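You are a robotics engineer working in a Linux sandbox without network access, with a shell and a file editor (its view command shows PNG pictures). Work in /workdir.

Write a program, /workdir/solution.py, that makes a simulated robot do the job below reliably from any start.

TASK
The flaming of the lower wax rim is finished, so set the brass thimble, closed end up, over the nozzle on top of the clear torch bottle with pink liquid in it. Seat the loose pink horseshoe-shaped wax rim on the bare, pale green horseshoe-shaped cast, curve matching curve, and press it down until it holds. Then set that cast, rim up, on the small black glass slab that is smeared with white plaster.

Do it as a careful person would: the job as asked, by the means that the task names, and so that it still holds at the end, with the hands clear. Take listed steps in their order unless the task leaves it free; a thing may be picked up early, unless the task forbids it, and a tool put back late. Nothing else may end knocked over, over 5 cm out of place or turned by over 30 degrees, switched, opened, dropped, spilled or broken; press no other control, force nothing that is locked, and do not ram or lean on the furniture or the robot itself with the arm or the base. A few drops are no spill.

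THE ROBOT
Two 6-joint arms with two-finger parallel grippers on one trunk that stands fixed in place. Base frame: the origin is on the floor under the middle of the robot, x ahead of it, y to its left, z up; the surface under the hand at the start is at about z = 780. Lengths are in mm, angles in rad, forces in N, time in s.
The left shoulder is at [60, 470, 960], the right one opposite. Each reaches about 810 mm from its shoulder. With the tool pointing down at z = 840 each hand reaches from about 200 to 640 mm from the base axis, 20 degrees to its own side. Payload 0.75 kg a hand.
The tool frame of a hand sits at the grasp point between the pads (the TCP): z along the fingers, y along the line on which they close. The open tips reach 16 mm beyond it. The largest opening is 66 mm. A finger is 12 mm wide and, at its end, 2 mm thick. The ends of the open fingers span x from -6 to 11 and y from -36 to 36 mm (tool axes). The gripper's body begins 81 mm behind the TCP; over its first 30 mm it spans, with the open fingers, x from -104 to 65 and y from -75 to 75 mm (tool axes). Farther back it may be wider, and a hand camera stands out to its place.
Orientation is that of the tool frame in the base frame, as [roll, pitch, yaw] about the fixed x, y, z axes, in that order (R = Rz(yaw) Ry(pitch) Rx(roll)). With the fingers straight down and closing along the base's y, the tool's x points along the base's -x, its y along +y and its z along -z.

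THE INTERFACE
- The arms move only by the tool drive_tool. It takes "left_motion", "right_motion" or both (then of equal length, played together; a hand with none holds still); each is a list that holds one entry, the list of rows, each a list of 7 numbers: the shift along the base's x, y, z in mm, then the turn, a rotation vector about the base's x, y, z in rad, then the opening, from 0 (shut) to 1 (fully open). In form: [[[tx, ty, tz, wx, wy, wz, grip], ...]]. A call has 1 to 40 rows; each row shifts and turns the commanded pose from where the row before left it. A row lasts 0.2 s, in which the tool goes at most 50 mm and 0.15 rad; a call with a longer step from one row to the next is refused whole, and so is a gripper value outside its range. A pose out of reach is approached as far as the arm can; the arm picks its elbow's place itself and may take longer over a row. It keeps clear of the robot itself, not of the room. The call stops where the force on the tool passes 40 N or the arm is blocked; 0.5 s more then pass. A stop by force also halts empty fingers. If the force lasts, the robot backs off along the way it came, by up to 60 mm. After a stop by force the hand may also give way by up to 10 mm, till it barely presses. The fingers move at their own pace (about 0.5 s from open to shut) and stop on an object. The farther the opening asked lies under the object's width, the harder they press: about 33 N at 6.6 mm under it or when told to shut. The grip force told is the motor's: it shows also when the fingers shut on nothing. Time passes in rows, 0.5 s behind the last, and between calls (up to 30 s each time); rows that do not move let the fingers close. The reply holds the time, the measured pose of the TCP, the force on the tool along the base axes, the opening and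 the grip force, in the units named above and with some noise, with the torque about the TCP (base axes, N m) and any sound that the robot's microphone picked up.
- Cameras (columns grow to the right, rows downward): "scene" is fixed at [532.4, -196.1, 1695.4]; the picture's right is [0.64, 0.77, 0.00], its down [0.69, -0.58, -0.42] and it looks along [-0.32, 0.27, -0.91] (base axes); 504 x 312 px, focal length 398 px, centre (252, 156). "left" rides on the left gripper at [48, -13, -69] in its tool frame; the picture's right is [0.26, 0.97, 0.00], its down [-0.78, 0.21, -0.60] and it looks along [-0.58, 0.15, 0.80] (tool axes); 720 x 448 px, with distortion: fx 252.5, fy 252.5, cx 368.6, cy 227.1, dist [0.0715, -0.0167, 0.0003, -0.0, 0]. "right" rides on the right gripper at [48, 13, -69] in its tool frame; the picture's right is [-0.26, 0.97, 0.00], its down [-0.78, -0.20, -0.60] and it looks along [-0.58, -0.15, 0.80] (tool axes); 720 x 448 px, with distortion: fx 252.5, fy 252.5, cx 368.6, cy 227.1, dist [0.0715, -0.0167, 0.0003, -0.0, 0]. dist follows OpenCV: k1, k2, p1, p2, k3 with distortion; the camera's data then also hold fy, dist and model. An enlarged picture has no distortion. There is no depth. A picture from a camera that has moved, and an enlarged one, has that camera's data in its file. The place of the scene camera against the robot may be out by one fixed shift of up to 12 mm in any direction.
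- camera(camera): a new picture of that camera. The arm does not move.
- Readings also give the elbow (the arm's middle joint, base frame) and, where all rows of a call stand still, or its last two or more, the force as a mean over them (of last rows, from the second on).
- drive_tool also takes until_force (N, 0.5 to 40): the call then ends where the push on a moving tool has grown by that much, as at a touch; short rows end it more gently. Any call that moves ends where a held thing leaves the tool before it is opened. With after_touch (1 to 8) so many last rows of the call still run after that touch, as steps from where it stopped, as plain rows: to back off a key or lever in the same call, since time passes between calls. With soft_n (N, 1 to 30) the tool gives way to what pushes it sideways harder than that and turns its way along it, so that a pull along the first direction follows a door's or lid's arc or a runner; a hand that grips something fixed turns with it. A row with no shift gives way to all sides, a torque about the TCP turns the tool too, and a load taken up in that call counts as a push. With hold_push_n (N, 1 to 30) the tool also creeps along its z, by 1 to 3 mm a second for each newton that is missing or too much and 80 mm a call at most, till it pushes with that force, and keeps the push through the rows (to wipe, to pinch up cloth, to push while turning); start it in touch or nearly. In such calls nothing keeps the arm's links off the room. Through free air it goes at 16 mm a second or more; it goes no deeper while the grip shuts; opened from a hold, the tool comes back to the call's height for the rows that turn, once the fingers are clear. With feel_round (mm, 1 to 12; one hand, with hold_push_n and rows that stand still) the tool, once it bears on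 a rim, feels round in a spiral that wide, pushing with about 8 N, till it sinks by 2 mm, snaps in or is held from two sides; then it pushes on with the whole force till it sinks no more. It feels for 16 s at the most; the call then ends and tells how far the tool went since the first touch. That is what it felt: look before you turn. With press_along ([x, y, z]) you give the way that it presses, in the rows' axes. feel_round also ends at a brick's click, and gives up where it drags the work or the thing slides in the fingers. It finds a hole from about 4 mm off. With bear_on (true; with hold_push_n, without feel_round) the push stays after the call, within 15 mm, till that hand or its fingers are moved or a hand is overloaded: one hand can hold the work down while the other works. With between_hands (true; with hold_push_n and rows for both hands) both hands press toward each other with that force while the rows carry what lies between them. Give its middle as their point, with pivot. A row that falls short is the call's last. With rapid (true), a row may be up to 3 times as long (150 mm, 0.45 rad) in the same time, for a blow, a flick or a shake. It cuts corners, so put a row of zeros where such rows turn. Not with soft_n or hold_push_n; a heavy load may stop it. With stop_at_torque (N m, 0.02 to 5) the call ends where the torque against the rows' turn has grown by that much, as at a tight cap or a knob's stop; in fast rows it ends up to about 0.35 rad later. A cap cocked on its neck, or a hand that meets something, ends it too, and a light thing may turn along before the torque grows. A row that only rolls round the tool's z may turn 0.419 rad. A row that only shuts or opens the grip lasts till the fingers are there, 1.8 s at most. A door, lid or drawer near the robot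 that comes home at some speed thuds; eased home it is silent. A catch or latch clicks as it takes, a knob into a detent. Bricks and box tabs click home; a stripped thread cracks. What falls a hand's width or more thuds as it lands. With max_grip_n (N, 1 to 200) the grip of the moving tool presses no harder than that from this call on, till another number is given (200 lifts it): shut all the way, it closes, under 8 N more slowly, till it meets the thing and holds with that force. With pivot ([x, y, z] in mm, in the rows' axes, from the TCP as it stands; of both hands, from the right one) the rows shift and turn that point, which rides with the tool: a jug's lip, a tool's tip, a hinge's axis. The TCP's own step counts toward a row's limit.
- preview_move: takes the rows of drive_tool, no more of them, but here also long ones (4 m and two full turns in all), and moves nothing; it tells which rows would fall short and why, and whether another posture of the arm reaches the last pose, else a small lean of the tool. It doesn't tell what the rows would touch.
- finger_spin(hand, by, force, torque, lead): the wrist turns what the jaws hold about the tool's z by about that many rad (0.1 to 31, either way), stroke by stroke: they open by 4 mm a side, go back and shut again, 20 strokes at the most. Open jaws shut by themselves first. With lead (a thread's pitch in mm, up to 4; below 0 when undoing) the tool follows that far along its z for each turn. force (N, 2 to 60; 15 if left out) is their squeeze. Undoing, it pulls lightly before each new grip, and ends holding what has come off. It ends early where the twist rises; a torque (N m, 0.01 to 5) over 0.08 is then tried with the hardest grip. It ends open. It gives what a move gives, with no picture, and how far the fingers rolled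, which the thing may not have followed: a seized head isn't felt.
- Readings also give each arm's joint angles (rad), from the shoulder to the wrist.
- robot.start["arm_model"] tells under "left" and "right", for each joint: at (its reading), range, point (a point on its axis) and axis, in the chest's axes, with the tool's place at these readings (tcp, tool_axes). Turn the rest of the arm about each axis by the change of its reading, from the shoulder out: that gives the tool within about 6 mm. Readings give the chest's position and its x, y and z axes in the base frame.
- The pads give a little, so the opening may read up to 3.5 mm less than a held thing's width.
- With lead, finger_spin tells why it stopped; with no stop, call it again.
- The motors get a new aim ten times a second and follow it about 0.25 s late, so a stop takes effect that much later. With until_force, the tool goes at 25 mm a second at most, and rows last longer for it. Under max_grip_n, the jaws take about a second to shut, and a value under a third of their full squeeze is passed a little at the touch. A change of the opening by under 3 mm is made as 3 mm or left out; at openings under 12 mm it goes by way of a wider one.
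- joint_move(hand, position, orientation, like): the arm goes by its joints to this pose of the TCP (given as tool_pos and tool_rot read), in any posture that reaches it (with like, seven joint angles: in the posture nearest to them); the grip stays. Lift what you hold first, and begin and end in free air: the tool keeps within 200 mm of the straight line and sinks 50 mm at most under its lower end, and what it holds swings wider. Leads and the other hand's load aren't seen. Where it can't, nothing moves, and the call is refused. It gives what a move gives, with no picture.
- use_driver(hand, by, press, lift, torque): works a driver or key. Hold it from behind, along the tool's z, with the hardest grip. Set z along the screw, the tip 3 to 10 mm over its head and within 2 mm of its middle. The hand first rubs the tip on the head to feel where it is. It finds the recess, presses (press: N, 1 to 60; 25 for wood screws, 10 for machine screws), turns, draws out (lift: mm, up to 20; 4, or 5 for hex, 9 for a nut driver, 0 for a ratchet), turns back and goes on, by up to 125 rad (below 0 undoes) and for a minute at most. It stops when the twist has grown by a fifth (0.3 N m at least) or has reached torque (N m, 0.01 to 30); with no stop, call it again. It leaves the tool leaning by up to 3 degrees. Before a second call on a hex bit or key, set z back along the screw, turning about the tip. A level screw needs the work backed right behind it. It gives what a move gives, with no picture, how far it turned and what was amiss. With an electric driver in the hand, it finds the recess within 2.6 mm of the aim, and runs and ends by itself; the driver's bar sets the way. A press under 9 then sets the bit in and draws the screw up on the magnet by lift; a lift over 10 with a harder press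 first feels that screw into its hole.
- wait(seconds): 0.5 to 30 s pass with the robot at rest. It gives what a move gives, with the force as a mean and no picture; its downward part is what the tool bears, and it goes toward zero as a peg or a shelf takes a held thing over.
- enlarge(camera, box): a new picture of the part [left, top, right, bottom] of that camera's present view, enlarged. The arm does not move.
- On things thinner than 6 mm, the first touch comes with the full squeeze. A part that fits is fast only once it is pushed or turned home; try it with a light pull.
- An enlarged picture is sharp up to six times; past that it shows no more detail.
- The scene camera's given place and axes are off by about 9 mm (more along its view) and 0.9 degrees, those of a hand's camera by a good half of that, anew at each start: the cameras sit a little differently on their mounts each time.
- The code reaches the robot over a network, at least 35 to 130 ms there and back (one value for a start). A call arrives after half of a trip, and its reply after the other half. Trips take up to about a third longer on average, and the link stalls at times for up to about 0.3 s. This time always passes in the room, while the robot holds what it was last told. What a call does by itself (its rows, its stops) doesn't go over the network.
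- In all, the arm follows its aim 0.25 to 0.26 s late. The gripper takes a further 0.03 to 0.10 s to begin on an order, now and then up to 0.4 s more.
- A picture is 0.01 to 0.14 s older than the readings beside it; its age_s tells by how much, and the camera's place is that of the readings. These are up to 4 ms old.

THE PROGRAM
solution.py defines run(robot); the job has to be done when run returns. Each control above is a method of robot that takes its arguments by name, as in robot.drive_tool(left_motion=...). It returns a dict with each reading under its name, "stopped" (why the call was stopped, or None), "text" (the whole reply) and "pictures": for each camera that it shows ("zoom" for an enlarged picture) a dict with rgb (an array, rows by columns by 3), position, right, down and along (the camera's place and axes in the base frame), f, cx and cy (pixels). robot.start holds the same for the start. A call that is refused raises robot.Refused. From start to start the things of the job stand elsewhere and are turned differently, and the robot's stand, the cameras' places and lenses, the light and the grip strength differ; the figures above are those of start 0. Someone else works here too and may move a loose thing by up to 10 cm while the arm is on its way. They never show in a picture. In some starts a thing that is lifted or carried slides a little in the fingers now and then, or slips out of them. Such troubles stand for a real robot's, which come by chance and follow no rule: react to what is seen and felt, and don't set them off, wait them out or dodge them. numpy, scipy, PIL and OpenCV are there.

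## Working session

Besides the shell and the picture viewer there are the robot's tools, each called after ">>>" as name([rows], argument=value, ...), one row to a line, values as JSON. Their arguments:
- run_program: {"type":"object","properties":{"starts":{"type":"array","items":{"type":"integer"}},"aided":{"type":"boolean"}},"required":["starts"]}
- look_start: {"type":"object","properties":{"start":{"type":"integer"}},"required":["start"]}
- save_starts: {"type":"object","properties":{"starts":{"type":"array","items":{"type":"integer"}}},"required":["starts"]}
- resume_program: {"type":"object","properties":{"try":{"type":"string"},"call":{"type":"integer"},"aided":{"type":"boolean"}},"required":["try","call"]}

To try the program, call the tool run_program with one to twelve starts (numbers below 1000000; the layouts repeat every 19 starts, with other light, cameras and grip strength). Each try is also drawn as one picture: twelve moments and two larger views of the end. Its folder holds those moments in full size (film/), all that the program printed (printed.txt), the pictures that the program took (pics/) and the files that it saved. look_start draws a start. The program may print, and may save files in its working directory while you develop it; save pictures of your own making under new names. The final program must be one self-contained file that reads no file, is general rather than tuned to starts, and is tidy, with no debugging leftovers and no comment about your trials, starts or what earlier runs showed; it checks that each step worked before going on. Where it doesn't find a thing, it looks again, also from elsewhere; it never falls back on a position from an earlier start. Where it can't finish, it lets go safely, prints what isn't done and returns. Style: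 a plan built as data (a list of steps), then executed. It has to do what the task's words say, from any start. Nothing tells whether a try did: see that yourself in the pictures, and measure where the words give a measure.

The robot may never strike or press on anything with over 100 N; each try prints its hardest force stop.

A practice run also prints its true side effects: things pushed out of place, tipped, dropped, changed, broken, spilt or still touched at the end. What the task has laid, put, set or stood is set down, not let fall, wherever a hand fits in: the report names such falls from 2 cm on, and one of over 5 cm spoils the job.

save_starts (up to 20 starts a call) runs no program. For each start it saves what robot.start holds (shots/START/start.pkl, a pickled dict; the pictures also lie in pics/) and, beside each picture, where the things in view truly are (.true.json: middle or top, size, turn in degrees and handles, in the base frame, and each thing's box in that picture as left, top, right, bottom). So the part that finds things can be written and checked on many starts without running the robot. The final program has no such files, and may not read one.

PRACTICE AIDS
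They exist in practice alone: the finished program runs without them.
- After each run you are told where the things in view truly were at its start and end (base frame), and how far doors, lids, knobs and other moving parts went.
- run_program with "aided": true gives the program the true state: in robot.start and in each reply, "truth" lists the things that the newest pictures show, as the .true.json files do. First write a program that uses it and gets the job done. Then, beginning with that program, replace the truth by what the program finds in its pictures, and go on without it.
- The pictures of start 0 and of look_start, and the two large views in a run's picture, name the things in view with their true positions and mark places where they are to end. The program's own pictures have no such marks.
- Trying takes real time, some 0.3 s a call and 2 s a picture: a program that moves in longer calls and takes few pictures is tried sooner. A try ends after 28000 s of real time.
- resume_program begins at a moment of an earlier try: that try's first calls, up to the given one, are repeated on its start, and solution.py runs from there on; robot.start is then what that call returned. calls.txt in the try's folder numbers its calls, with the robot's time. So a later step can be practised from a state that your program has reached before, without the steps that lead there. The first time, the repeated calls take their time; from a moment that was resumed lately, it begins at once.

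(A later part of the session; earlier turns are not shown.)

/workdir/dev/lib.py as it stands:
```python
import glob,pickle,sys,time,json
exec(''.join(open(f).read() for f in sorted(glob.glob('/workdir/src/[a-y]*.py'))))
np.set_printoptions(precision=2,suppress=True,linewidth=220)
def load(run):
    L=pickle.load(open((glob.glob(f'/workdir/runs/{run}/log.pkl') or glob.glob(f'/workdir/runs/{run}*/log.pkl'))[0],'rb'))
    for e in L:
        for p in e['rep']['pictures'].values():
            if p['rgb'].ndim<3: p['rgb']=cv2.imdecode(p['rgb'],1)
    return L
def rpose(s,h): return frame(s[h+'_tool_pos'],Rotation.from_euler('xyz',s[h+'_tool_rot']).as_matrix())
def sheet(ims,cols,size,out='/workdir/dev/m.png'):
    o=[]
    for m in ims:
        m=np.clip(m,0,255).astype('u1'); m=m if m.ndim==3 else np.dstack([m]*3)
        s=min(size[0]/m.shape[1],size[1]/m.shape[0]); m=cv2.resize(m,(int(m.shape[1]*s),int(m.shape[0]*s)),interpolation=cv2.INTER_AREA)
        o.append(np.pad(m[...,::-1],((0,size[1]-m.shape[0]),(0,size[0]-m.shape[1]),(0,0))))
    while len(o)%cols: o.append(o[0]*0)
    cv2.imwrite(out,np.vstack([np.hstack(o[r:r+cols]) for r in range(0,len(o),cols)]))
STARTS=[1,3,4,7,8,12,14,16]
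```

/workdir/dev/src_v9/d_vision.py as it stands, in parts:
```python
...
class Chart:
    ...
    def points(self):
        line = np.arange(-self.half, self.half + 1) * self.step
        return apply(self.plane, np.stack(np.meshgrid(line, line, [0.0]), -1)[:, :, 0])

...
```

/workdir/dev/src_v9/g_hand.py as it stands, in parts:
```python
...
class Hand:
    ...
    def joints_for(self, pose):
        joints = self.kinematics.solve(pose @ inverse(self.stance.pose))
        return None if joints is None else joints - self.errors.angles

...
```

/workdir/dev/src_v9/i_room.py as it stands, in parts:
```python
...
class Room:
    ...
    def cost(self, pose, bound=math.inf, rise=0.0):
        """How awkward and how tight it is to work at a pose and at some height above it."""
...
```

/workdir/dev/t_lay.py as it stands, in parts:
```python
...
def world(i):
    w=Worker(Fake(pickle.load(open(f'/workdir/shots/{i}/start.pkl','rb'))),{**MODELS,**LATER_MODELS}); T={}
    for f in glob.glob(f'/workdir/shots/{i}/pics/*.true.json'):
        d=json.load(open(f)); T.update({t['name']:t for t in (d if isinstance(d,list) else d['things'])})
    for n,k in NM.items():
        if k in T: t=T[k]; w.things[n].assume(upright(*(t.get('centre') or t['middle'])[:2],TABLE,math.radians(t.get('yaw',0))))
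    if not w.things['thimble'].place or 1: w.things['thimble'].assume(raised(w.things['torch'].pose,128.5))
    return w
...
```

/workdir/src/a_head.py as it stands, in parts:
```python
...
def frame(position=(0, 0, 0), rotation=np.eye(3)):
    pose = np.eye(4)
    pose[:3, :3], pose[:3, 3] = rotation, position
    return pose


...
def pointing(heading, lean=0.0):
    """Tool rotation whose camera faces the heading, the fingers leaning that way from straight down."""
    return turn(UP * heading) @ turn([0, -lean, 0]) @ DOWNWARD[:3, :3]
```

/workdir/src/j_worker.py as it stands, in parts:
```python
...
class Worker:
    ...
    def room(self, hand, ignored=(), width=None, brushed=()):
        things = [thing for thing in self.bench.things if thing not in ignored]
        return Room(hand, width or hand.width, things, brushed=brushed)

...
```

>>> run_program(starts=[300,301,302,303,304,305,306,307,308,309,310,311])

```text
start 300: the program ran to its end; ended at 117 s after 83 calls; force stops 0; side effects: none; picture: runs/045_start300/film.png
truly, at the start (base frame, mm): tall snuffing thimble middle [251.0, -9.0, 797.0], turned 176.0 degrees; torch head middle [425.0, -67.0, 916.0], turned 145.0 degrees; lower jaw cast middle [372.0, 218.0, 791.0], turned 69.0 degrees; mixing slab middle [478.0, 86.0, 782.0], turned -13.0 degrees; alcohol torch middle [425.0, -67.0, 843.0], turned 145.0 degrees; lower wax rim middle [344.0, 20.0, 790.0], turned -90.0 degrees; plaster lump middle [517.0, 103.0, 789.0], turned -10.0 degrees; hot rim plate middle [570.0, -134.0, 789.0], turned -87.0 degrees; wax stick middle [679.0, 243.0, 785.0], turned -117.0 degrees; wax spatula middle [684.0, 280.0, 790.0], turned -130.0 degrees
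truly, at the end (base frame, mm): tall snuffing thimble middle [425.0, -66.0, 926.0], turned 48.0 degrees; torch head middle [425.0, -67.0, 916.0], turned 145.0 degrees; lower jaw cast middle [464.0, 74.0, 796.0], turned 47.0 degrees; mixing slab middle [478.0, 86.0, 782.0], turned -13.0 degrees; alcohol torch middle [425.0, -67.0, 843.0], turned 145.0 degrees; sponge middle [555.0, -350.0, 796.0]; lower wax rim middle [468.0, 70.0, 809.0], turned 47.0 degrees
truly, parts that move: top drawer slides from 0 (shut) to 320 (open) mm: 0 at the start, 0 to 0 on the way, 0 at the end; curing box door turns from 0 (shut) to 115 (open) degrees: 0 at the start, 0 to 0 on the way, 0 at the end; tooth box lid turns from 0 (shut) to 170 (open) degrees: -0 at the start, -0 to -0 on the way, -0 at the end; tooth box lid turns from 0 (shut) to 170 (open) degrees: -0 at the start, -0 to -0 on the way, -0 at the end; tooth box lid turns from 0 (shut) to 170 (open) degrees: -0 at the start, -0 to -0 on the way, -0 at the end; tooth box lid turns from 0 (shut) to 170 (open) degrees: -0 at the start, -0 to -0 on the way, -0 at the end; tooth box lid turns from 0 (shut) to 170 (open) degrees: -0 at the start, -0 to -0 on the way, -0 at the end; pliers handle turns from 0 (shut) to -22 (open) degrees: 0 at the start, 0 to 0 on the way, 0 at the end

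start 301: the program ran to its end; ended at 111 s after 81 calls; force stops 0; side effects: none; picture: runs/045_start301/film.png
truly, at the start (base frame, mm): tall snuffing thimble middle [451.0, -207.0, 797.0], turned -119.0 degrees; torch head middle [480.0, -110.0, 916.0], turned 72.0 degrees; lower jaw cast middle [285.0, 114.0, 791.0], turned -67.0 degrees; mixing slab middle [498.0, 76.0, 782.0], turned 24.0 degrees; alcohol torch middle [480.0, -110.0, 843.0], turned 72.0 degrees; lower wax rim middle [344.0, -30.0, 790.0], turned -90.0 degrees; plaster lump middle [519.0, 113.0, 789.0], turned 27.0 degrees; hot rim plate middle [570.0, -184.0, 789.0], turned -87.0 degrees
truly, at the end (base frame, mm): tall snuffing thimble middle [479.0, -111.0, 926.0], turned 174.0 degrees; torch head middle [480.0, -110.0, 916.0], turned 72.0 degrees; lower jaw cast middle [473.0, 64.0, 796.0], turned -126.0 degrees; mixing slab middle [498.0, 76.0, 782.0], turned 24.0 degrees; alcohol torch middle [480.0, -110.0, 843.0], turned 72.0 degrees; sponge middle [555.0, -400.0, 796.0]; lower wax rim middle [469.0, 67.0, 809.0], turned -126.0 degrees
truly, parts that move: curing box door turns from 0 (shut) to 115 (open) degrees: 0 at the start, 0 to 0 on the way, 0 at the end; start button slides from 0 (shut) to 3 (open) mm: -0 at the start, -0 to -0 on the way, -0 at the end; kitchen scale tare button slides from 0 (shut) to 2 (open) mm: -0 at the start, -0 to -0 on the way, -0 at the end; tooth box lid turns from 0 (shut) to 170 (open) degrees: -0 at the start, -0 to -0 on the way, -0 at the end; tooth box lid turns from 0 (shut) to 170 (open) degrees: -0 at the start, -0 to -0 on the way, -0 at the end; tooth box lid turns from 0 (shut) to 170 (open) degrees: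 -0 at the start, -0 to -0 on the way, -0 at the end; tooth box lid turns from 0 (shut) to 170 (open) degrees: -0 at the start, -0 to -0 on the way, -0 at the end; pliers handle turns from 0 (shut) to -22 (open) degrees: 0 at the start, 0 to 0 on the way, 0 at the end

start 302: the program ran to its end; ended at 550 s after 372 calls; force stops 0; side effects: lower rim tipped; picture: runs/045_start302/film.png
truly, at the start (base frame, mm): tall snuffing thimble middle [267.0, -206.0, 797.0], turned -112.0 degrees; torch head middle [467.0, -126.0, 916.0], turned -41.0 degrees; lower jaw cast middle [326.0, 81.0, 791.0], turned -128.0 degrees; mixing slab middle [508.0, 73.0, 782.0], turned 105.0 degrees; alcohol torch middle [467.0, -126.0, 843.0], turned -41.0 degrees; lower wax rim middle [344.0, -30.0, 790.0], turned -90.0 degrees; plaster lump middle [475.0, 99.0, 789.0], turned 108.0 degrees; hot rim plate middle [570.0, -184.0, 789.0], turned -87.0 degrees; sponge middle [555.0, -400.0, 796.0]
truly, at the end (base frame, mm): tall snuffing thimble middle [466.0, -127.0, 926.0], turned 152.0 degrees; torch head middle [467.0, -126.0, 916.0], turned -41.0 degrees; lower jaw cast middle [326.0, 81.0, 791.0], turned -128.0 degrees; mixing slab middle [508.0, 73.0, 782.0], turned 105.0 degrees; alcohol torch middle [467.0, -126.0, 843.0], turned -41.0 degrees; lower wax rim middle [329.0, -47.0, 790.0], turned -64.0 degrees; sponge middle [555.0, -400.0, 796.0]; plaster lump middle [475.0, 99.0, 789.0], turned 108.0 degrees
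truly, parts that move: curing box door turns from 0 (shut) to 115 (open) degrees: 0 at the start, 0 to 0 on the way, 0 at the end; tooth box lid turns from 0 (shut) to 170 (open) degrees: -0 at the start, -0 to -0 on the way, -0 at the end; tooth box lid turns from 0 (shut) to 170 (open) degrees: -0 at the start, -0 to -0 on the way, -0 at the end; tooth box lid turns from 0 (shut) to 170 (open) degrees: -0 at the start, -0 to -0 on the way, -0 at the end; tooth box lid turns from 0 (shut) to 170 (open) degrees: -0 at the start, -0 to -0 on the way, -0 at the end; tooth box lid turns from 0 (shut) to 170 (open) degrees: -0 at the start, -0 to -0 on the way, -0 at the end; top drawer slides from 0 (shut) to 320 (open) mm: 0 at the start, 0 to 0 on the way, 0 at the end; pliers handle turns from 0 (shut) to -22 (open) degrees: 0 at the start, 0 to 0 on the way, 0 at the end
stopped in row 7 (left hand): the held thing left the tool; the commanded pose is now the measured one
the left arm cannot reach that far
the rim is not where it was
the left arm cannot reach that far
the fingers missed the rim
the rim is not where it was
the rim is not where it was
the rim is not where it was
the rim is not where it was
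the rim is not where it was
the rim is not where it was
the rim is not where it was
the rim is not where it was
the rim is not where it was
the rim is not where it was
the rim is not where it was
the rim is not where it was
the rim is not where it was
the rim is not where it was
the rim is not where it was
the rim is not where it was
the rim is not where it was
the rim is not where it was
the rim is not where it was
Not done: seat the rim on the cast and press it until it holds
Not done: set the cast on the slab

start 303: the program ran to its end; ended at 150 s after 102 calls; force stops 0; side effects: none; picture: runs/045_start303/film.png
truly, at the start (base frame, mm): tall snuffing thimble middle [254.0, 46.0, 797.0], turned 32.0 degrees; torch head middle [447.0, -186.0, 916.0], turned 89.0 degrees; lower jaw cast middle [284.0, 136.0, 791.0], turned 18.0 degrees; mixing slab middle [461.0, 71.0, 782.0], turned 1.0 degrees; alcohol torch middle [447.0, -186.0, 843.0], turned 89.0 degrees; lower wax rim middle [344.0, 20.0, 790.0], turned -90.0 degrees; plaster lump middle [495.0, 96.0, 789.0], turned 4.0 degrees; hot rim plate middle [570.0, -134.0, 789.0], turned -87.0 degrees
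truly, at the end (base frame, mm): tall snuffing thimble middle [445.0, -188.0, 926.0], turned -42.0 degrees; torch head middle [447.0, -186.0, 916.0], turned 89.0 degrees; lower jaw cast middle [449.0, 56.0, 796.0], turned 61.0 degrees; mixing slab middle [461.0, 71.0, 782.0], turned 1.0 degrees; alcohol torch middle [447.0, -186.0, 843.0], turned 89.0 degrees; sponge middle [555.0, -350.0, 796.0]; lower wax rim middle [453.0, 53.0, 809.0], turned 62.0 degrees; plaster lump middle [495.0, 96.0, 789.0], turned 4.0 degrees
truly, parts that move: curing box door turns from 0 (shut) to 115 (open) degrees: 0 at the start, 0 to 0 on the way, 0 at the end; start button slides from 0 (shut) to 3 (open) mm: -0 at the start, -0 to -0 on the way, -0 at the end; kitchen scale tare button slides from 0 (shut) to 2 (open) mm: -0 at the start, -0 to -0 on the way, -0 at the end; tooth box lid turns from 0 (shut) to 170 (open) degrees: -0 at the start, -0 to -0 on the way, -0 at the end; tooth box lid turns from 0 (shut) to 170 (open) degrees: -0 at the start, -0 to -0 on the way, -0 at the end; tooth box lid turns from 0 (shut) to 170 (open) degrees: -0 at the start, -0 to -0 on the way, -0 at the end; top drawer slides from 0 (shut) to 320 (open) mm: 0 at the start, 0 to 0 on the way, 0 at the end
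the rim is not where it was

start 304: the program ran to its end; ended at 114 s after 87 calls; force stops 0; side effects: none; picture: runs/045_start304/film.png
truly, at the start (base frame, mm): tall snuffing thimble middle [325.0, -228.0, 797.0], turned -35.0 degrees; torch head middle [473.0, -75.0, 916.0], turned 21.0 degrees; lower jaw cast middle [295.0, 145.0, 791.0], turned -15.0 degrees; mixing slab middle [476.0, 79.0, 782.0], turned 144.0 degrees; alcohol torch middle [473.0, -75.0, 843.0], turned 21.0 degrees; lower wax rim middle [344.0, 20.0, 790.0], turned -90.0 degrees; plaster lump middle [434.0, 79.0, 789.0], turned 147.0 degrees; hot rim plate middle [570.0, -134.0, 789.0], turned -87.0 degrees; sponge middle [555.0, -350.0, 796.0]
truly, at the end (base frame, mm): tall snuffing thimble middle [471.0, -77.0, 926.0], turned 80.0 degrees; torch head middle [473.0, -75.0, 916.0], turned 21.0 degrees; lower jaw cast middle [506.0, 76.0, 796.0], turned 69.0 degrees; mixing slab middle [476.0, 79.0, 782.0], turned 144.0 degrees; alcohol torch middle [473.0, -75.0, 843.0], turned 21.0 degrees; sponge middle [555.0, -350.0, 796.0]; plaster lump middle [434.0, 79.0, 789.0], turned 147.0 degrees
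truly, parts that move: curing box door turns from 0 (shut) to 115 (open) degrees: 0 at the start, 0 to 0 on the way, 0 at the end; start button slides from 0 (shut) to 3 (open) mm: -0 at the start, -0 to -0 on the way, -0 at the end; tooth box lid turns from 0 (shut) to 170 (open) degrees: -0 at the start, -0 to -0 on the way, -0 at the end; tooth box lid turns from 0 (shut) to 170 (open) degrees: -0 at the start, -0 to -0 on the way, -0 at the end; tooth box lid turns from 0 (shut) to 170 (open) degrees: -0 at the start, -0 to -0 on the way, -0 at the end; tooth box lid turns from 0 (shut) to 170 (open) degrees: -0 at the start, -0 to -0 on the way, -0 at the end; pliers handle turns from 0 (shut) to -22 (open) degrees: 0 at the start, 0 to 0 on the way, 0 at the end

start 305: the program ran to its end; ended at 188 s after 132 calls; force stops 0; side effects: none; picture: runs/045_start305/film.png
truly, at the start (base frame, mm): tall snuffing thimble middle [406.0, -63.0, 797.0], turned 179.0 degrees; torch head middle [523.0, 46.0, 916.0], turned 26.0 degrees; lower jaw cast middle [321.0, 214.0, 791.0], turned 102.0 degrees; mixing slab middle [527.0, 168.0, 782.0], turned -154.0 degrees; lower wax rim middle [394.0, 70.0, 790.0], turned -90.0 degrees; alcohol torch middle [523.0, 46.0, 843.0], turned 26.0 degrees; plaster lump middle [507.0, 130.0, 789.0], turned -151.0 degrees
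truly, at the end (base frame, mm): tall snuffing thimble middle [524.0, 47.0, 926.0], turned -174.0 degrees; torch head middle [523.0, 46.0, 916.0], turned 26.0 degrees; lower jaw cast middle [554.0, 177.0, 796.0], turned 56.0 degrees; mixing slab middle [527.0, 168.0, 782.0], turned -154.0 degrees; plaster lump middle [507.0, 130.0, 789.0], turned -151.0 degrees; lower wax rim middle [559.0, 174.0, 809.0], turned 56.0 degrees
truly, parts that move: top drawer slides from 0 (shut) to 320 (open) mm: 0 at the start, 0 to 0 on the way, 0 at the end; curing box door turns from 0 (shut) to 115 (open) degrees: 0 at the start, 0 to 0 on the way, 0 at the end; start button slides from 0 (shut) to 3 (open) mm: -0 at the start, -0 to -0 on the way, -0 at the end; kitchen scale tare button slides from 0 (shut) to 2 (open) mm: -0 at the start, -0 to -0 on the way, -0 at the end; tooth box lid turns from 0 (shut) to 170 (open) degrees: -0 at the start, -0 to -0 on the way, -0 at the end; middle drawer slides from 0 (shut) to 320 (open) mm: 0 at the start, 0 to 0 on the way, 0 at the end; tooth box lid turns from 0 (shut) to 170 (open) degrees: -0 at the start, -0 to -0 on the way, -0 at the end; tooth box lid turns from 0 (shut) to 170 (open) degrees: -0 at the start, -0 to -0 on the way, -0 at the end
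the thimble is not where it was
the right arm cannot reach that far
the thimble has to be taken anew

start 306: the program ran to its end; ended at 139 s after 101 calls; force stops 0; side effects: none; picture: runs/045_start306/film.png
truly, at the start (base frame, mm): tall snuffing thimble middle [437.0, 7.0, 797.0], turned 104.0 degrees; torch head middle [351.0, -140.0, 916.0], turned 95.0 degrees; lower jaw cast middle [334.0, 252.0, 791.0], turned 36.0 degrees; mixing slab middle [468.0, 109.0, 782.0], turned 80.0 degrees; alcohol torch middle [351.0, -140.0, 843.0], turned 95.0 degrees; lower wax rim middle [344.0, 20.0, 790.0], turned -90.0 degrees; plaster lump middle [449.0, 147.0, 789.0], turned 83.0 degrees; hot rim plate middle [570.0, -134.0, 789.0], turned -87.0 degrees
truly, at the end (base frame, mm): tall snuffing thimble middle [351.0, -139.0, 926.0], turned 91.0 degrees; torch head middle [351.0, -140.0, 916.0], turned 95.0 degrees; lower jaw cast middle [477.0, 79.0, 796.0], turned 50.0 degrees; mixing slab middle [468.0, 109.0, 782.0], turned 80.0 degrees; alcohol torch middle [351.0, -140.0, 843.0], turned 95.0 degrees; plaster lump middle [449.0, 147.0, 789.0], turned 83.0 degrees; sponge middle [555.0, -350.0, 796.0]; lower wax rim middle [481.0, 76.0, 809.0], turned 50.0 degrees
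truly, parts that move: tooth box lid turns from 0 (shut) to 170 (open) degrees: -0 at the start, -0 to -0 on the way, -0 at the end; tooth box lid turns from 0 (shut) to 170 (open) degrees: -0 at the start, -0 to -0 on the way, -0 at the end; tooth box lid turns from 0 (shut) to 170 (open) degrees: -0 at the start, -0 to -0 on the way, -0 at the end; curing box door turns from 0 (shut) to 115 (open) degrees: 0 at the start, 0 to 0 on the way, 0 at the end; tooth box lid turns from 0 (shut) to 170 (open) degrees: -0 at the start, -0 to -0 on the way, -0 at the end; pliers handle turns from 0 (shut) to -22 (open) degrees: 0 at the start, 0 to 0 on the way, 0 at the end

start 307: the program ran to its end; ended at 124 s after 87 calls; force stops 0; side effects: none; picture: runs/045_start307/film.png
truly, at the start (base frame, mm): tall snuffing thimble middle [314.0, -157.0, 797.0], turned -54.0 degrees; torch head middle [441.0, -11.0, 916.0], turned 86.0 degrees; lower jaw cast middle [347.0, 173.0, 791.0], turned -15.0 degrees; mixing slab middle [490.0, 117.0, 782.0], turned -38.0 degrees; alcohol torch middle [441.0, -11.0, 843.0], turned 86.0 degrees; lower wax rim middle [344.0, 20.0, 790.0], turned -90.0 degrees; plaster lump middle [532.0, 115.0, 789.0], turned -35.0 degrees; hot rim plate middle [570.0, -134.0, 789.0], turned -87.0 degrees; wax stick middle [679.0, 243.0, 785.0], turned -117.0 degrees; wax spatula middle [684.0, 280.0, 790.0], turned -130.0 degrees; wax stick middle [694.0, 239.0, 786.0], turned -120.0 degrees
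truly, at the end (base frame, mm): tall snuffing thimble middle [442.0, -11.0, 926.0], turned 57.0 degrees; torch head middle [441.0, -11.0, 916.0], turned 86.0 degrees; lower jaw cast middle [468.0, 120.0, 796.0], turned 52.0 degrees; mixing slab middle [490.0, 117.0, 782.0], turned -38.0 degrees; lower wax rim middle [472.0, 117.0, 809.0], turned 52.0 degrees; sponge middle [555.0, -350.0, 796.0]; alcohol torch middle [441.0, -11.0, 843.0], turned 86.0 degrees
truly, parts that move: tooth box lid turns from 0 (shut) to 170 (open) degrees: -0 at the start, -0 to -0 on the way, -0 at the end; tooth box lid turns from 0 (shut) to 170 (open) degrees: -0 at the start, -0 to -0 on the way, -0 at the end; tooth box lid turns from 0 (shut) to 170 (open) degrees: -0 at the start, -0 to -0 on the way, -0 at the end; tooth box lid turns from 0 (shut) to 170 (open) degrees: -0 at the start, -0 to -0 on the way, -0 at the end; tooth box lid turns from 0 (shut) to 170 (open) degrees: -0 at the start, -0 to -0 on the way, -0 at the end; pliers handle turns from 0 (shut) to -22 (open) degrees: 0 at the start, 0 to 0 on the way, 0 at the end

start 308: the program ran to its end; ended at 144 s after 92 calls; force stops 0; side effects: none; picture: runs/045_start308/film.png
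truly, at the start (base frame, mm): tall snuffing thimble middle [381.0, -140.0, 797.0], turned 137.0 degrees; torch head middle [442.0, -58.0, 916.0], turned 113.0 degrees; lower jaw cast middle [359.0, 186.0, 791.0], turned -112.0 degrees; mixing slab middle [509.0, 83.0, 782.0], turned 101.0 degrees; lower wax rim middle [344.0, 20.0, 790.0], turned -90.0 degrees; alcohol torch middle [442.0, -58.0, 843.0], turned 114.0 degrees; plaster lump middle [478.0, 112.0, 789.0], turned 104.0 degrees; hot rim plate middle [570.0, -134.0, 789.0], turned -87.0 degrees
truly, at the end (base frame, mm): tall snuffing thimble middle [442.0, -57.0, 926.0], turned 72.0 degrees; torch head middle [442.0, -58.0, 916.0], turned 113.0 degrees; lower jaw cast middle [525.0, 63.0, 796.0], turned 41.0 degrees; mixing slab middle [509.0, 83.0, 782.0], turned 101.0 degrees; alcohol torch middle [442.0, -58.0, 843.0], turned 113.0 degrees; sponge middle [555.0, -350.0, 796.0]; plaster lump middle [478.0, 112.0, 789.0], turned 104.0 degrees
truly, parts that move: curing box door turns from 0 (shut) to 115 (open) degrees: 0 at the start, 0 to 0 on the way, 0 at the end; start button slides from 0 (shut) to 3 (open) mm: -0 at the start, -0 to -0 on the way, -0 at the end; middle drawer slides from 0 (shut) to 320 (open) mm: 0 at the start, 0 to 0 on the way, 0 at the end; tooth box lid turns from 0 (shut) to 170 (open) degrees: -0 at the start, -0 to -0 on the way, -0 at the end; tooth box lid turns from 0 (shut) to 170 (open) degrees: -0 at the start, -0 to -0 on the way, -0 at the end; tooth box lid turns from 0 (shut) to 170 (open) degrees: -0 at the start, -0 to -0 on the way, -0 at the end; tooth box lid turns from 0 (shut) to 170 (open) degrees: -0 at the start, -0 to -0 on the way, -0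 at the end; tooth box lid turns from 0 (shut) to 170 (open) degrees: -0 at the start, -0 to -0 on the way, -0 at the end
the thimble is not where it was

start 309: the program ran to its end; ended at 112 s after 85 calls; force stops 0; side effects: none; picture: runs/045_start309/film.png
truly, at the start (base frame, mm): tall snuffing thimble middle [251.0, -69.0, 797.0], turned -23.0 degrees; torch head middle [466.0, -72.0, 916.0], turned -44.0 degrees; lower jaw cast middle [287.0, 270.0, 791.0], turned -82.0 degrees; mixing slab middle [474.0, 124.0, 782.0], turned 29.0 degrees; alcohol torch middle [466.0, -72.0, 843.0], turned -44.0 degrees; lower wax rim middle [344.0, 70.0, 790.0], turned -90.0 degrees; hot rim plate middle [570.0, -84.0, 789.0], turned -87.0 degrees; plaster lump middle [491.0, 163.0, 789.0], turned 32.0 degrees
truly, at the end (base frame, mm): tall snuffing thimble middle [465.0, -73.0, 926.0], turned -112.0 degrees; torch head middle [466.0, -72.0, 916.0], turned -44.0 degrees; lower jaw cast middle [449.0, 110.0, 796.0], turned -121.0 degrees; mixing slab middle [474.0, 124.0, 782.0], turned 30.0 degrees; lower wax rim middle [444.0, 113.0, 809.0], turned -121.0 degrees; plaster lump middle [491.0, 163.0, 789.0], turned 33.0 degrees; alcohol torch middle [466.0, -72.0, 843.0], turned -44.0 degrees; sponge middle [555.0, -300.0, 796.0]
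truly, parts that move: curing box door turns from 0 (shut) to 115 (open) degrees: 0 at the start, 0 to 0 on the way, 0 at the end; start button slides from 0 (shut) to 3 (open) mm: -0 at the start, -0 to -0 on the way, -0 at the end; dial turns from 0 (shut) to 355 (open) degrees: 0 at the start, 0 to 0 on the way, 0 at the end; tooth box lid turns from 0 (shut) to 170 (open) degrees: -0 at the start, -0 to -0 on the way, -0 at the end; pliers handle turns from 0 (shut) to -22 (open) degrees: 0 at the start, 0 to 0 on the way, 0 at the end; tooth box lid turns from 0 (shut) to 170 (open) degrees: -0 at the start, -0 to -0 on the way, -0 at the end; tooth box lid turns from 0 (shut) to 170 (open) degrees: -0 at the start, -0 to -0 on the way, -0 at the end

start 310: the program ran to its end; ended at 153 s after 109 calls; force stops 0; side effects: none; picture: runs/045_start310/film.png
truly, at the start (base frame, mm): tall snuffing thimble middle [279.0, 17.0, 797.0], turned -81.0 degrees; torch head middle [480.0, -85.0, 916.0], turned -172.0 degrees; lower jaw cast middle [362.0, 164.0, 791.0], turned 142.0 degrees; mixing slab middle [505.0, 125.0, 782.0], turned 33.0 degrees; lower wax rim middle [344.0, 20.0, 790.0], turned -90.0 degrees; alcohol torch middle [480.0, -85.0, 843.0], turned -172.0 degrees; plaster lump middle [520.0, 165.0, 789.0], turned 36.0 degrees; hot rim plate middle [570.0, -134.0, 789.0], turned -87.0 degrees
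truly, at the end (base frame, mm): tall snuffing thimble middle [480.0, -86.0, 926.0], turned -153.0 degrees; torch head middle [480.0, -85.0, 916.0], turned -172.0 degrees; lower jaw cast middle [483.0, 109.0, 796.0], turned -133.0 degrees; mixing slab middle [505.0, 125.0, 782.0], turned 33.0 degrees; alcohol torch middle [480.0, -85.0, 843.0], turned -172.0 degrees; lower wax rim middle [479.0, 113.0, 809.0], turned -133.0 degrees; sponge middle [555.0, -350.0, 796.0]; plaster lump middle [520.0, 165.0, 789.0], turned 36.0 degrees
truly, parts that move: curing box door turns from 0 (shut) to 115 (open) degrees: 0 at the start, 0 to 0 on the way, 0 at the end; tooth box lid turns from 0 (shut) to 170 (open) degrees: -0 at the start, -0 to -0 on the way, -0 at the end; tooth box lid turns from 0 (shut) to 170 (open) degrees: -0 at the start, -0 to -0 on the way, -0 at the end; tooth box lid turns from 0 (shut) to 170 (open) degrees: -0 at the start, -0 to -0 on the way, -0 at the end; start button slides from 0 (shut) to 3 (open) mm: -0 at the start, -0 to -0 on the way, -0 at the end; tooth box lid turns from 0 (shut) to 170 (open) degrees: -0 at the start, -0 to -0 on the way, -0 at the end; tooth box lid turns from 0 (shut) to 170 (open) degrees: -0 at the start, -0 to -0 on the way, -0 at the end; pliers handle turns from 0 (shut) to -22 (open) degrees: 0 at the start, 0 to 0 on the way, 0 at the end
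the thimble is not where it was

start 311: the program ran to its end; ended at 142 s after 108 calls; force stops 0; side effects: none; picture: runs/045_start311/film.png
truly, at the start (base frame, mm): tall snuffing thimble middle [319.0, -154.0, 797.0], turned -77.0 degrees; torch head middle [406.0, -32.0, 916.0], turned -10.0 degrees; lower jaw cast middle [404.0, 286.0, 791.0], turned 50.0 degrees; mixing slab middle [518.0, 140.0, 782.0], turned 68.0 degrees; alcohol torch middle [406.0, -32.0, 843.0], turned -10.0 degrees; lower wax rim middle [394.0, 70.0, 790.0], turned -90.0 degrees; plaster lump middle [507.0, 181.0, 789.0], turned 71.0 degrees; hot rim plate middle [620.0, -84.0, 789.0], turned -87.0 degrees
truly, at the end (base frame, mm): tall snuffing thimble middle [406.0, -32.0, 926.0], turned -140.0 degrees; torch head middle [406.0, -32.0, 916.0], turned -10.0 degrees; lower jaw cast middle [520.0, 107.0, 796.0], turned 38.0 degrees; mixing slab middle [518.0, 140.0, 782.0], turned 68.0 degrees; plaster lump middle [507.0, 181.0, 789.0], turned 71.0 degrees; alcohol torch middle [406.0, -32.0, 843.0], turned -10.0 degrees; lower wax rim middle [523.0, 102.0, 809.0], turned 38.0 degrees
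truly, parts that move: top drawer slides from 0 (shut) to 320 (open) mm: 0 at the start, 0 to 0 on the way, 0 at the end; middle drawer slides from 0 (shut) to 320 (open) mm: 0 at the start, 0 to 0 on the way, 0 at the end; curing box door turns from 0 (shut) to 115 (open) degrees: 0 at the start, 0 to 0 on the way, 0 at the end; tooth box lid turns from 0 (shut) to 170 (open) degrees: -0 at the start, -0 to -0 on the way, -0 at the end; pliers handle turns from 0 (shut) to -22 (open) degrees: 0 at the start, 0 to 0 on the way, 0 at the end; tooth box lid turns from 0 (shut) to 170 (open) degrees: -0 at the start, -0 to -0 on the way, -0 at the end; tooth box lid turns from 0 (shut) to 170 (open) degrees: -0 at the start, -0 to -0 on the way, -0 at the end
```

```bash
cd /workdir; cp solution.py dev/final_045.py; sed -n 28,75p runs/045_start302/calls.txt | cut -c1-150; ls runs/045_start302/pics | grep png | sed -n 14,50p | tr '\n' ' '; for s in 304 308; do ls runs/045_start$s/pics | grep png | tail -3; done
```

```text
28 45.5 s drive_tool
29 46.6 s drive_tool
30 46.7 s enlarge
31 48.3 s drive_tool
32 50.1 s drive_tool
33 50.2 s enlarge
34 54.3 s drive_tool
35 59.2 s drive_tool
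36 59.3 s enlarge
37 60.7 s drive_tool
38 60.8 s enlarge
39 62.3 s drive_tool
40 62.4 s enlarge
41 63.9 s drive_tool
42 65.1 s drive_tool
43 65.2 s enlarge
44 68.5 s drive_tool
45 70.3 s drive_tool
46 71.7 s drive_tool
47 71.8 s camera
48 72.0 s camera
49 72.1 s camera
50 75.7 s enlarge
51 81.3 s drive_tool
52 85.6 s drive_tool
53 85.7 s enlarge
54 90.4 s drive_tool
55 98.3 s drive_tool
56 98.4 s enlarge
57 100.3 s drive_tool
58 100.4 s enlarge
59 102.1 s drive_tool
60 102.3 s enlarge
61 103.9 s drive_tool
62 104.0 s enlarge
63 105.7 s drive_tool
64 105.8 s camera
65 105.9 s camera
66 106.0 s camera
67 111.2 s drive_tool
68 111.3 s camera
69 111.4 s camera
70 111.5 s camera
71 122.0 s drive_tool
72 122.1 s camera
73 122.3 s camera
74 124.4 s enlarge
75 127.8 s drive_tool
024_zoom.png 026_zoom.png 028_zoom.png 030_zoom.png 033_zoom.png 036_zoom.png 040_zoom.png 044_zoom.png 046_zoom.png 048_zoom.png 052_zoom.png 057_left.png 058_right.png 059_scene.png 060_zoom.png 064_zoom.png 069_zoom.png 071_zoom.png 073_zoom.png 076_zoom.png 078_left.png 079_right.png 080_scene.png 082_left.png 083_right.png 084_scene.png 087_left.png 088_scene.png 089_zoom.png 093_zoom.png 097_zoom.png 099_zoom.png 101_zoom.png 103_zoom.png 105_zoom.png 108_zoom.png 110_zoom.png 100_zoom.png
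103_zoom.png
104_zoom.png
105_zoom.png
106_zoom.png
108_zoom.png
```

```bash
cd /workdir; cat > dev/pt.py <<'E'
import cv2,numpy as np,sys,glob
W=int(sys.argv[1]); ims=[]
for a in sys.argv[2:]:
    if not a.isdigit(): d=a; continue
    i=cv2.imread(glob.glob(f'/workdir/runs/{d}/pics/{int(a):03d}_*.png')[0]); s=min(W/i.shape[1],0.8*W/i.shape[0]); ims.append(cv2.resize(i,None,fx=s,fy=s,interpolation=cv2.INTER_AREA))
c=max(1,1440//W); H=max(i.shape[0] for i in ims); o=np.zeros((H*((len(ims)+c-1)//c),W*min(c,len(ims)),3),'u1')
for k,i in enumerate(ims): o[k//c*H:k//c*H+i.shape[0],k%c*W:k%c*W+i.shape[1]]=i
cv2.imwrite('/tmp/a.png',o)
E
python3 dev/pt.py 360 045_start302 48 52 60 64 69 71 76 93 045_start304 103 104 045_start308 106 108
```

```text
(no output)
```

View /tmp/a.png

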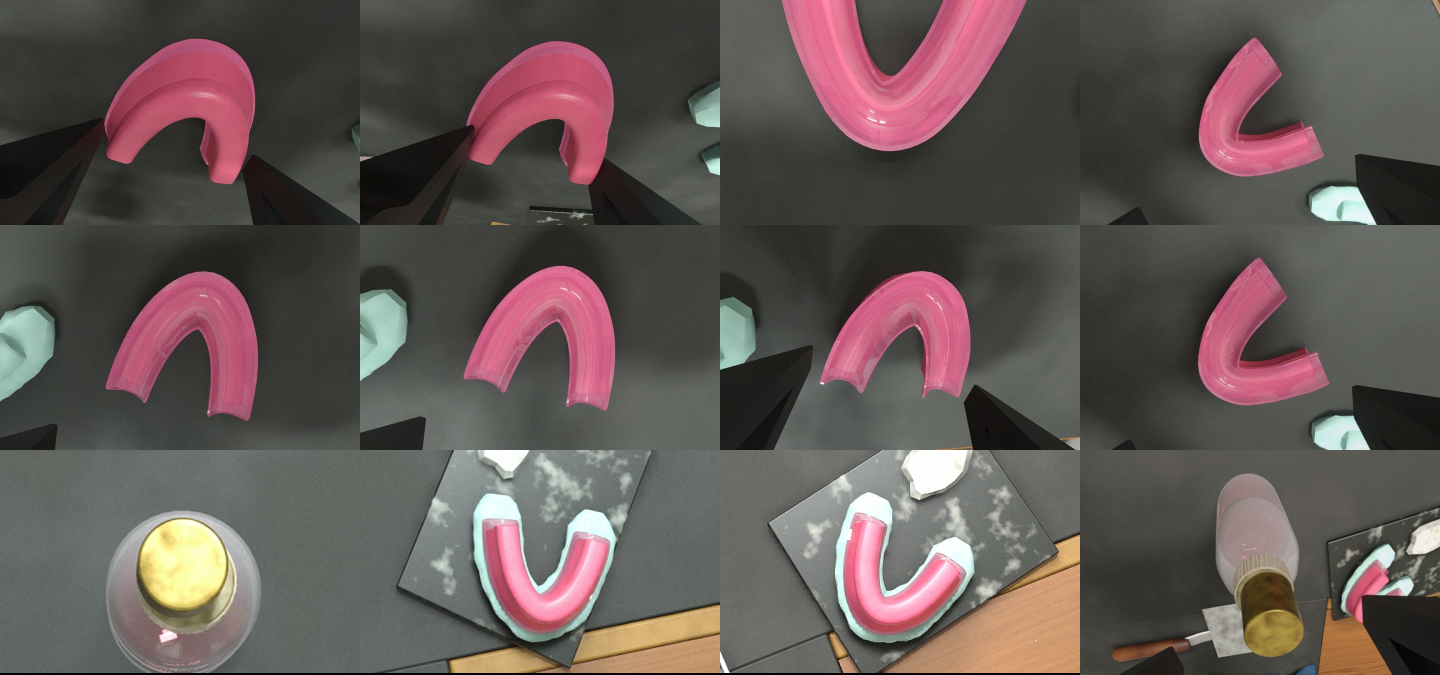

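```bash
cd /workdir/dev; cp -r ../src src_v10; cat > t_pass.py <<'E'
from t_lay import *
w=world(17); L,R=w.hands; print(L.kinematics.limits.T, L.kinematics.points[:2])
for x in (260,320,380):
  for z in (980,1040,1100):
    o=[]
    for lean in (0.9,1.1,1.3,1.57):
        h=L; P=frame((x,0,z),pointing(-math.pi/2*h.sign,lean)); j=h.joints_for(P); o.append(f'{w.room(h).cost(P):.1f} {j[2:]}')
    print(x,z,' | '.join(o))
E
python3 t_pass.py; grep -n "Cup\|cup\b\|doubtful\|remed" ../src/*.py | cut -c1-160
```

```text
[[102, 78], [-78, -102], [0, -180]]
[[-3.05 -1.82  0.03 -3.05 -1.83 -3.05]
 [ 3.05  1.22  3.11  3.05  2.2   3.05]] [[ 59.9 470.  912. ]
 [ 59.9 470.  960.1]]
260 980 0.7 [ 1.9   1.06  0.5  -1.38] | 1.4 [ 2.02  1.69  0.53 -2.01] | 2.0 [ 2.11  2.12  0.72 -2.44] | 2.6 [ 2.16  2.4   1.07 -2.73]
260 1040 0.3 [ 1.79  0.81  0.62 -1.09] | 0.9 [ 1.93  1.36  0.54 -1.63] | 1.6 [ 2.03  1.89  0.64 -2.16] | 2.3 [ 2.12  2.31  0.94 -2.57]
260 1100 0.2 [ 1.63  0.66  0.76 -0.89] | 0.5 [ 1.79  1.07  0.61 -1.29] | 1.2 [ 1.93  1.62  0.6  -1.82] | 2.1 [ 2.05  2.18  0.81 -2.36]
320 980 0.5 [ 1.75  1.03  0.62 -1.41] | 1.0 [ 1.87  1.53  0.63 -1.91] | 1.6 [ 1.95  1.93  0.78 -2.3 ] | 2.2 [ 2.    2.24  1.08 -2.6 ]
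320 1040 0.3 [ 1.63  0.84  0.73 -1.17] | 0.7 [ 1.77  1.29  0.66 -1.61] | 1.3 [ 1.88  1.74  0.73 -2.05] | 2.0 [ 1.97  2.15  0.98 -2.44]
320 1100 0.2 [ 1.48  0.71  0.87 -0.99] | 0.5 [ 1.64  1.08  0.73 -1.34] | 1.0 [ 1.77  1.53  0.72 -1.76] | 1.8 [ 1.89  2.03  0.89 -2.24]
380 980 0.4 [ 1.56  0.98  0.74 -1.4 ] | 0.9 [ 1.68  1.4   0.73 -1.81] | 1.4 [ 1.76  1.77  0.84 -2.17] | 1.9 [ 1.81  2.1   1.09 -2.47]
380 1040 0.3 [ 1.44  0.84  0.85 -1.2 ] | 0.7 [ 1.58  1.22  0.77 -1.57] | 1.2 [ 1.69  1.62  0.82 -1.94] | 1.8 [ 1.78  2.02  1.01 -2.31]
380 1100 0.2 [ 1.27  0.74  0.98 -1.03] | 0.5 [ 1.45  1.07  0.85 -1.34] | 0.9 [ 1.58  1.45  0.82 -1.7 ] | 1.6 [ 1.7   1.91  0.95 -2.12]
../src/e_models.py:72:Model = namedtuple("Model", "parts cue level slack turn_step cup", defaults=[None])
../src/e_models.py:74:# A cup's outline is the same either way round. This is its own frame, mouth at the origin, in the model's frame,
../src/e_models.py:76:Cup = namedtuple("Cup", "frame reverse turn")
../src/e_models.py:79:                Cup(np.eye(4), "upturned thimble", math.pi / 2))
../src/e_models.py:127:def tumbled(model, cup, **changes):
../src/e_models.py:128:    """The model of a cup that lies otherwise than upright."""
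../src/e_models.py:129:    return moved(model, cup.frame)._replace(cup=cup, **changes)
../src/j_worker.py:14:# and may end so many mm beside its seat. If the two make a whole, it is pressed home. The remedies are steps that
../src/j_worker.py:16:Step = namedtuple("Step", "words thing target grips spare_grips seats heights tolerance whole remedies spare_seats",
../src/j_worker.py:39:        self.parked, self.doubtful, self.done = set(), set(), set()
../src/j_worker.py:116:        """Looks from near by how a thing lies; at a cup's end, to tell which way round it is."""
../src/j_worker.py:117:        cup, middle, views = thing.model.cup, apply(thing.pose, UP * thing.model.level), []
../src/j_worker.py:123:                facing = abs(sight @ ((thing.pose @ cup.frame)[:3, 2] if cup else UP))
../src/j_worker.py:134:        self.doubtful.clear()
../src/j_worker.py:135:        if cup and wrong_way_round(shot.picture, relation(shot.chain, thing.chain())[0] @ cup.frame):
../src/j_worker.py:136:            pose = thing.pose @ upright(0, 0, 0, cup.turn)
../src/j_worker.py:138:            self.things[cup.reverse].assume(pose, play=FALLEN)
../src/j_worker.py:143:        tumbled_forms = [self.things[remedy.thing] for remedy in step.remedies]
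../src/j_worker.py:146:                self.doubtful.update(form for form in forms if form.model.cup or form.play is FALLEN)
../src/j_worker.py:151:                if form.place and form in self.doubtful:
../src/j_worker.py:338:        for remedy in step.remedies:
../src/j_worker.py:339:            if self.things[remedy.thing].place:
../src/j_worker.py:340:                self.carry_out(self.on_free_bench(remedy))
../src/j_worker.py:341:                self.bench.forget(self.things[remedy.thing])
../src/j_worker.py:406:        for step in [each for step in steps for each in (step, *step.remedies)]:
../src/k_plan.py:21:ON_ITS_SIDE = Cup(frame((-17.0, 0, 14.45), turn([0, math.pi / 2, 0])), "toppled thimble", math.pi)
../src/k_plan.py:22:ON_ITS_HEAD = Cup(frame((0, 0, 34.0), turn([0, math.pi, 0])), "thimble", 0.0)
../src/k_plan.py:69:             remedies=[tipping("lay the thimble on its side", "upturned thimble", 17.0, 14.45),
```

```bash
cd /workdir/dev; cat from.sh; echo ----; cat replay.py; echo ----; cat again2.py; echo ---; cat drop.py
```

```text
# from.sh RUN pattern nth count
bash /workdir/dev/show.sh $1 ${5:-190} | awk -v p="$2" -v n=$3 -v c=$4 '$0~p{k++} k>=n && m++<c' | sed 's/accept //; s/ merit / m/; s/ len / l/; s/\. / /g; s/\.0\([],]\)/\1/g'
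----
from lib import *
import lib
from t_det import draw,NAMES
VERB=False
def LOG(*a):
    if VERB: print(*[round(float(x),2) if isinstance(x,(float,np.floating)) else x for x in a])
lib.LOG=LOG
class Fake:
    def __init__(s,start): s.start=start
def replay(run,ims=None,quiet=False):
    L=load(run); rb=Fake(L[0]['rep'])
    hands={s:Hand(rb,s) for s in ('left','right')}; bodies={s:Body(h) for s,h in hands.items()}
    cams={n:Camera(rb,n,bodies.get(n)) for n in ('scene','left','right')}
    things={v[0]:Thing(k,v[1]) for k,v in NAMES.items()}; B=Bench(list(things.values()))
    rec=[]
    add=B.survey.add
    cur={}
    def add2(c,t,f): add(c,t,f); rec.append((cur['shot'],cur.get('thing'),t,f,cur.get('hidden'),cur.get('truth')))
    B.survey.add=add2
    hid=B.hidden
    def hid2(*a): cur['hidden']=hid(*a); return cur['hidden']
    B.hidden=hid2
    truth={t['name']:t for t in rb.start['truth']}
    shots={n:c.shot(rb.start['pictures'][n]) for n,c in cams.items()}
    for s in hands: cur.update(shot=shots[s],thing=None,hidden=None); B.calibrate(shots[s])
    for tn,t in things.items():
        finds=sorted([(B.scan(sh,t),sh) for sh in shots.values()],key=lambda a:-a[0].merit)
        cur.update(shot=finds[0][1],thing=t,truth=truth.get(tn))
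        if not B.accept(finds[0][1],t,finds[0][0]): print('NOT FOUND',t.name); continue
        for f,sh in finds[1:]:
            cur.update(shot=sh); B.spot(sh,t,45)
    def err(tn):
        P=things[tn].pose; T=truth[tn]
        return np.r_[P[:2,3]-T['centre'][:2],math.degrees(wrapped(yaw_of(P)-math.radians(T['yaw'])))*bool(things[tn].model.turn_step)].round(1)
    if not quiet: print(run,'survey',*[err(tn) for tn in things if things[tn].place])
    for e in L[1:]:
        for h in hands.values():
            if h.side+'_tool_rot' in e['rep']: h.read(e['rep'])
        for t in e['rep'].get('truth',[]): truth[t['name']]=t
        if e['f']=='camera': raw=e
        if e['f']=='enlarge' and e['tag'] in things:
            t=things[e['tag']]; cam=cams[e['k']['camera']]; d=e['rep']['pictures']['zoom']; sh=cam.shot(d)
            cur.update(shot=sh,thing=t,truth=truth[e['tag']]); before=t.pose; old=t.place; ok=B.spot(sh,t)
            if not ok:
                w=cam.shot(raw['rep']['pictures'][cam.name]); cur.update(shot=w); ok2=B.accept(w,t,B.scan(w,t)); cur.update(shot=sh); ok=B.spot(sh,t); print('   rescan',t.name,ok2,ok)
            f=rec[-1][3]; tool=follow_chain(cam.body.chain())[0]
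            if not quiet: print(f'  {t.name:8s} ok {ok} new {old is not t.place} ag {f.agreement:.2f} len {f.length:.0f} err',err(e['tag']),'stance',difference(cam.body.stance.pose)*[1,1,1,57,57,57],'tool err',np.r_[tool[:3,3]-cam.body.hand.pose[:3,3],57.3*turn_vector(tool[:3,:3]@cam.body.hand.pose[:3,:3].T)].round(1))
            if ims is not None:
                im=d['rgb'].copy(); draw(im,sh.picture,cur['hidden'],t.model,f.pose,(0,0,255) if ok else (255,0,0)); ims.setdefault(t.name,[]).append(im)
    if not quiet:
        for s in hands: print('  ',s,'b',bodies[s].errors.angles*1000,'mount',cams[s].mount.miss()*[1,1,1,57,57,57],'fingers',cams[s].fingers.miss()*[1,1,1,57,57,57])
    return B,rec,cams
if __name__=='__main__':
    ims={}
    for s in sys.argv[1:]: replay(f'008_start{s}',ims)
    sheet(sum([v[:4] for v in ims.values()],[]),4,(480,300))
----
"""replays with the run's own solution.py, with a patch file exec'd: again2.py RUN patch"""
import sys,glob,pickle,cv2,os,numpy as np
run=sys.argv[1]
code=open(f'/workdir/runs/{run}/solution.py').read()
exec(open(sys.argv[2]).read())
L=pickle.load(open(f'/workdir/runs/{run}/log.pkl','rb'))
def unpack(rep): return {**rep,'pictures':{c:{**p,'rgb':cv2.imdecode(p['rgb'],1)} for c,p in rep['pictures'].items()}}
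class End(BaseException): pass
class Fake:
    class Refused(Exception): pass
    start=unpack(L[0]['rep']); n=0
    def __getattr__(s,f):
        def call(**k):
            s.n+=1
            if s.n>=len(L) or L[s.n]['f']!=f or L[s.n]['k'].get('camera')!=k.get('camera'): raise End(f'{s.n}: {f} {k.get("camera")}')
            return unpack(L[s.n]['rep'])
        return call
D=f'/tmp/again_{run}'; os.makedirs(D,exist_ok=True); os.chdir(D); os.system('rm -f *'); G={}; exec(code,G)
try: G['plain_run'](G['Rec'](Fake()))
except End as e: print('diverged at',e)
---


# dev only: opens the fingers once while the thimble is carried, to try the recovery
FS = dict(n=0, done=False, w=None)
_take, _follow = Worker.take, Hand.follow
def take(self, hand, thing, *a):
    _take(self, hand, thing, *a); FS.update(n=0, w=self)
def follow(self, path, touching=False):
    FS['n'] += self.grip == 0
    if not FS['done'] and self.grip == 0 and FS['n'] == 2:
        FS['done'] = True; rng = np.random.default_rng(int(abs(self.robot.start['left_tool_pos'][2] * 10)))
        k = int(rng.integers(3, 9)); cmd = [j - self.bias for j in path[:k + 3]]; grips = [0.0] * k + [0.7] * 3
        rows, last = [], self.aim
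        for c, g in zip(cmd, grips):
            a = self.kinematics.forward(c); rows.append([float(v) for v in np.r_[(a[:3, 3] - last[:3, 3]).clip(-34, 34), turn_vector(a[:3, :3] @ last[:3, :3].T).clip(-.085, .085), g]]); last = frame(last[:3, 3] + rows[-1][:3], turn(rows[-1][3:6]) @ last[:3, :3])
        self.read(self.robot.drive_tool(**{self.side + '_motion': [rows]}, max_grip_n=200)); self.aim = self.told if self.reply['stopped'] else last
        LOG('TEXT', 'FAULT', k, self.pose[:3, 3])
        raise Trouble('injected')
    _follow(self, path, touching)
Worker.take, Hand.follow = take, follow
_plan = plan
plan = lambda: _plan()[:1]
```

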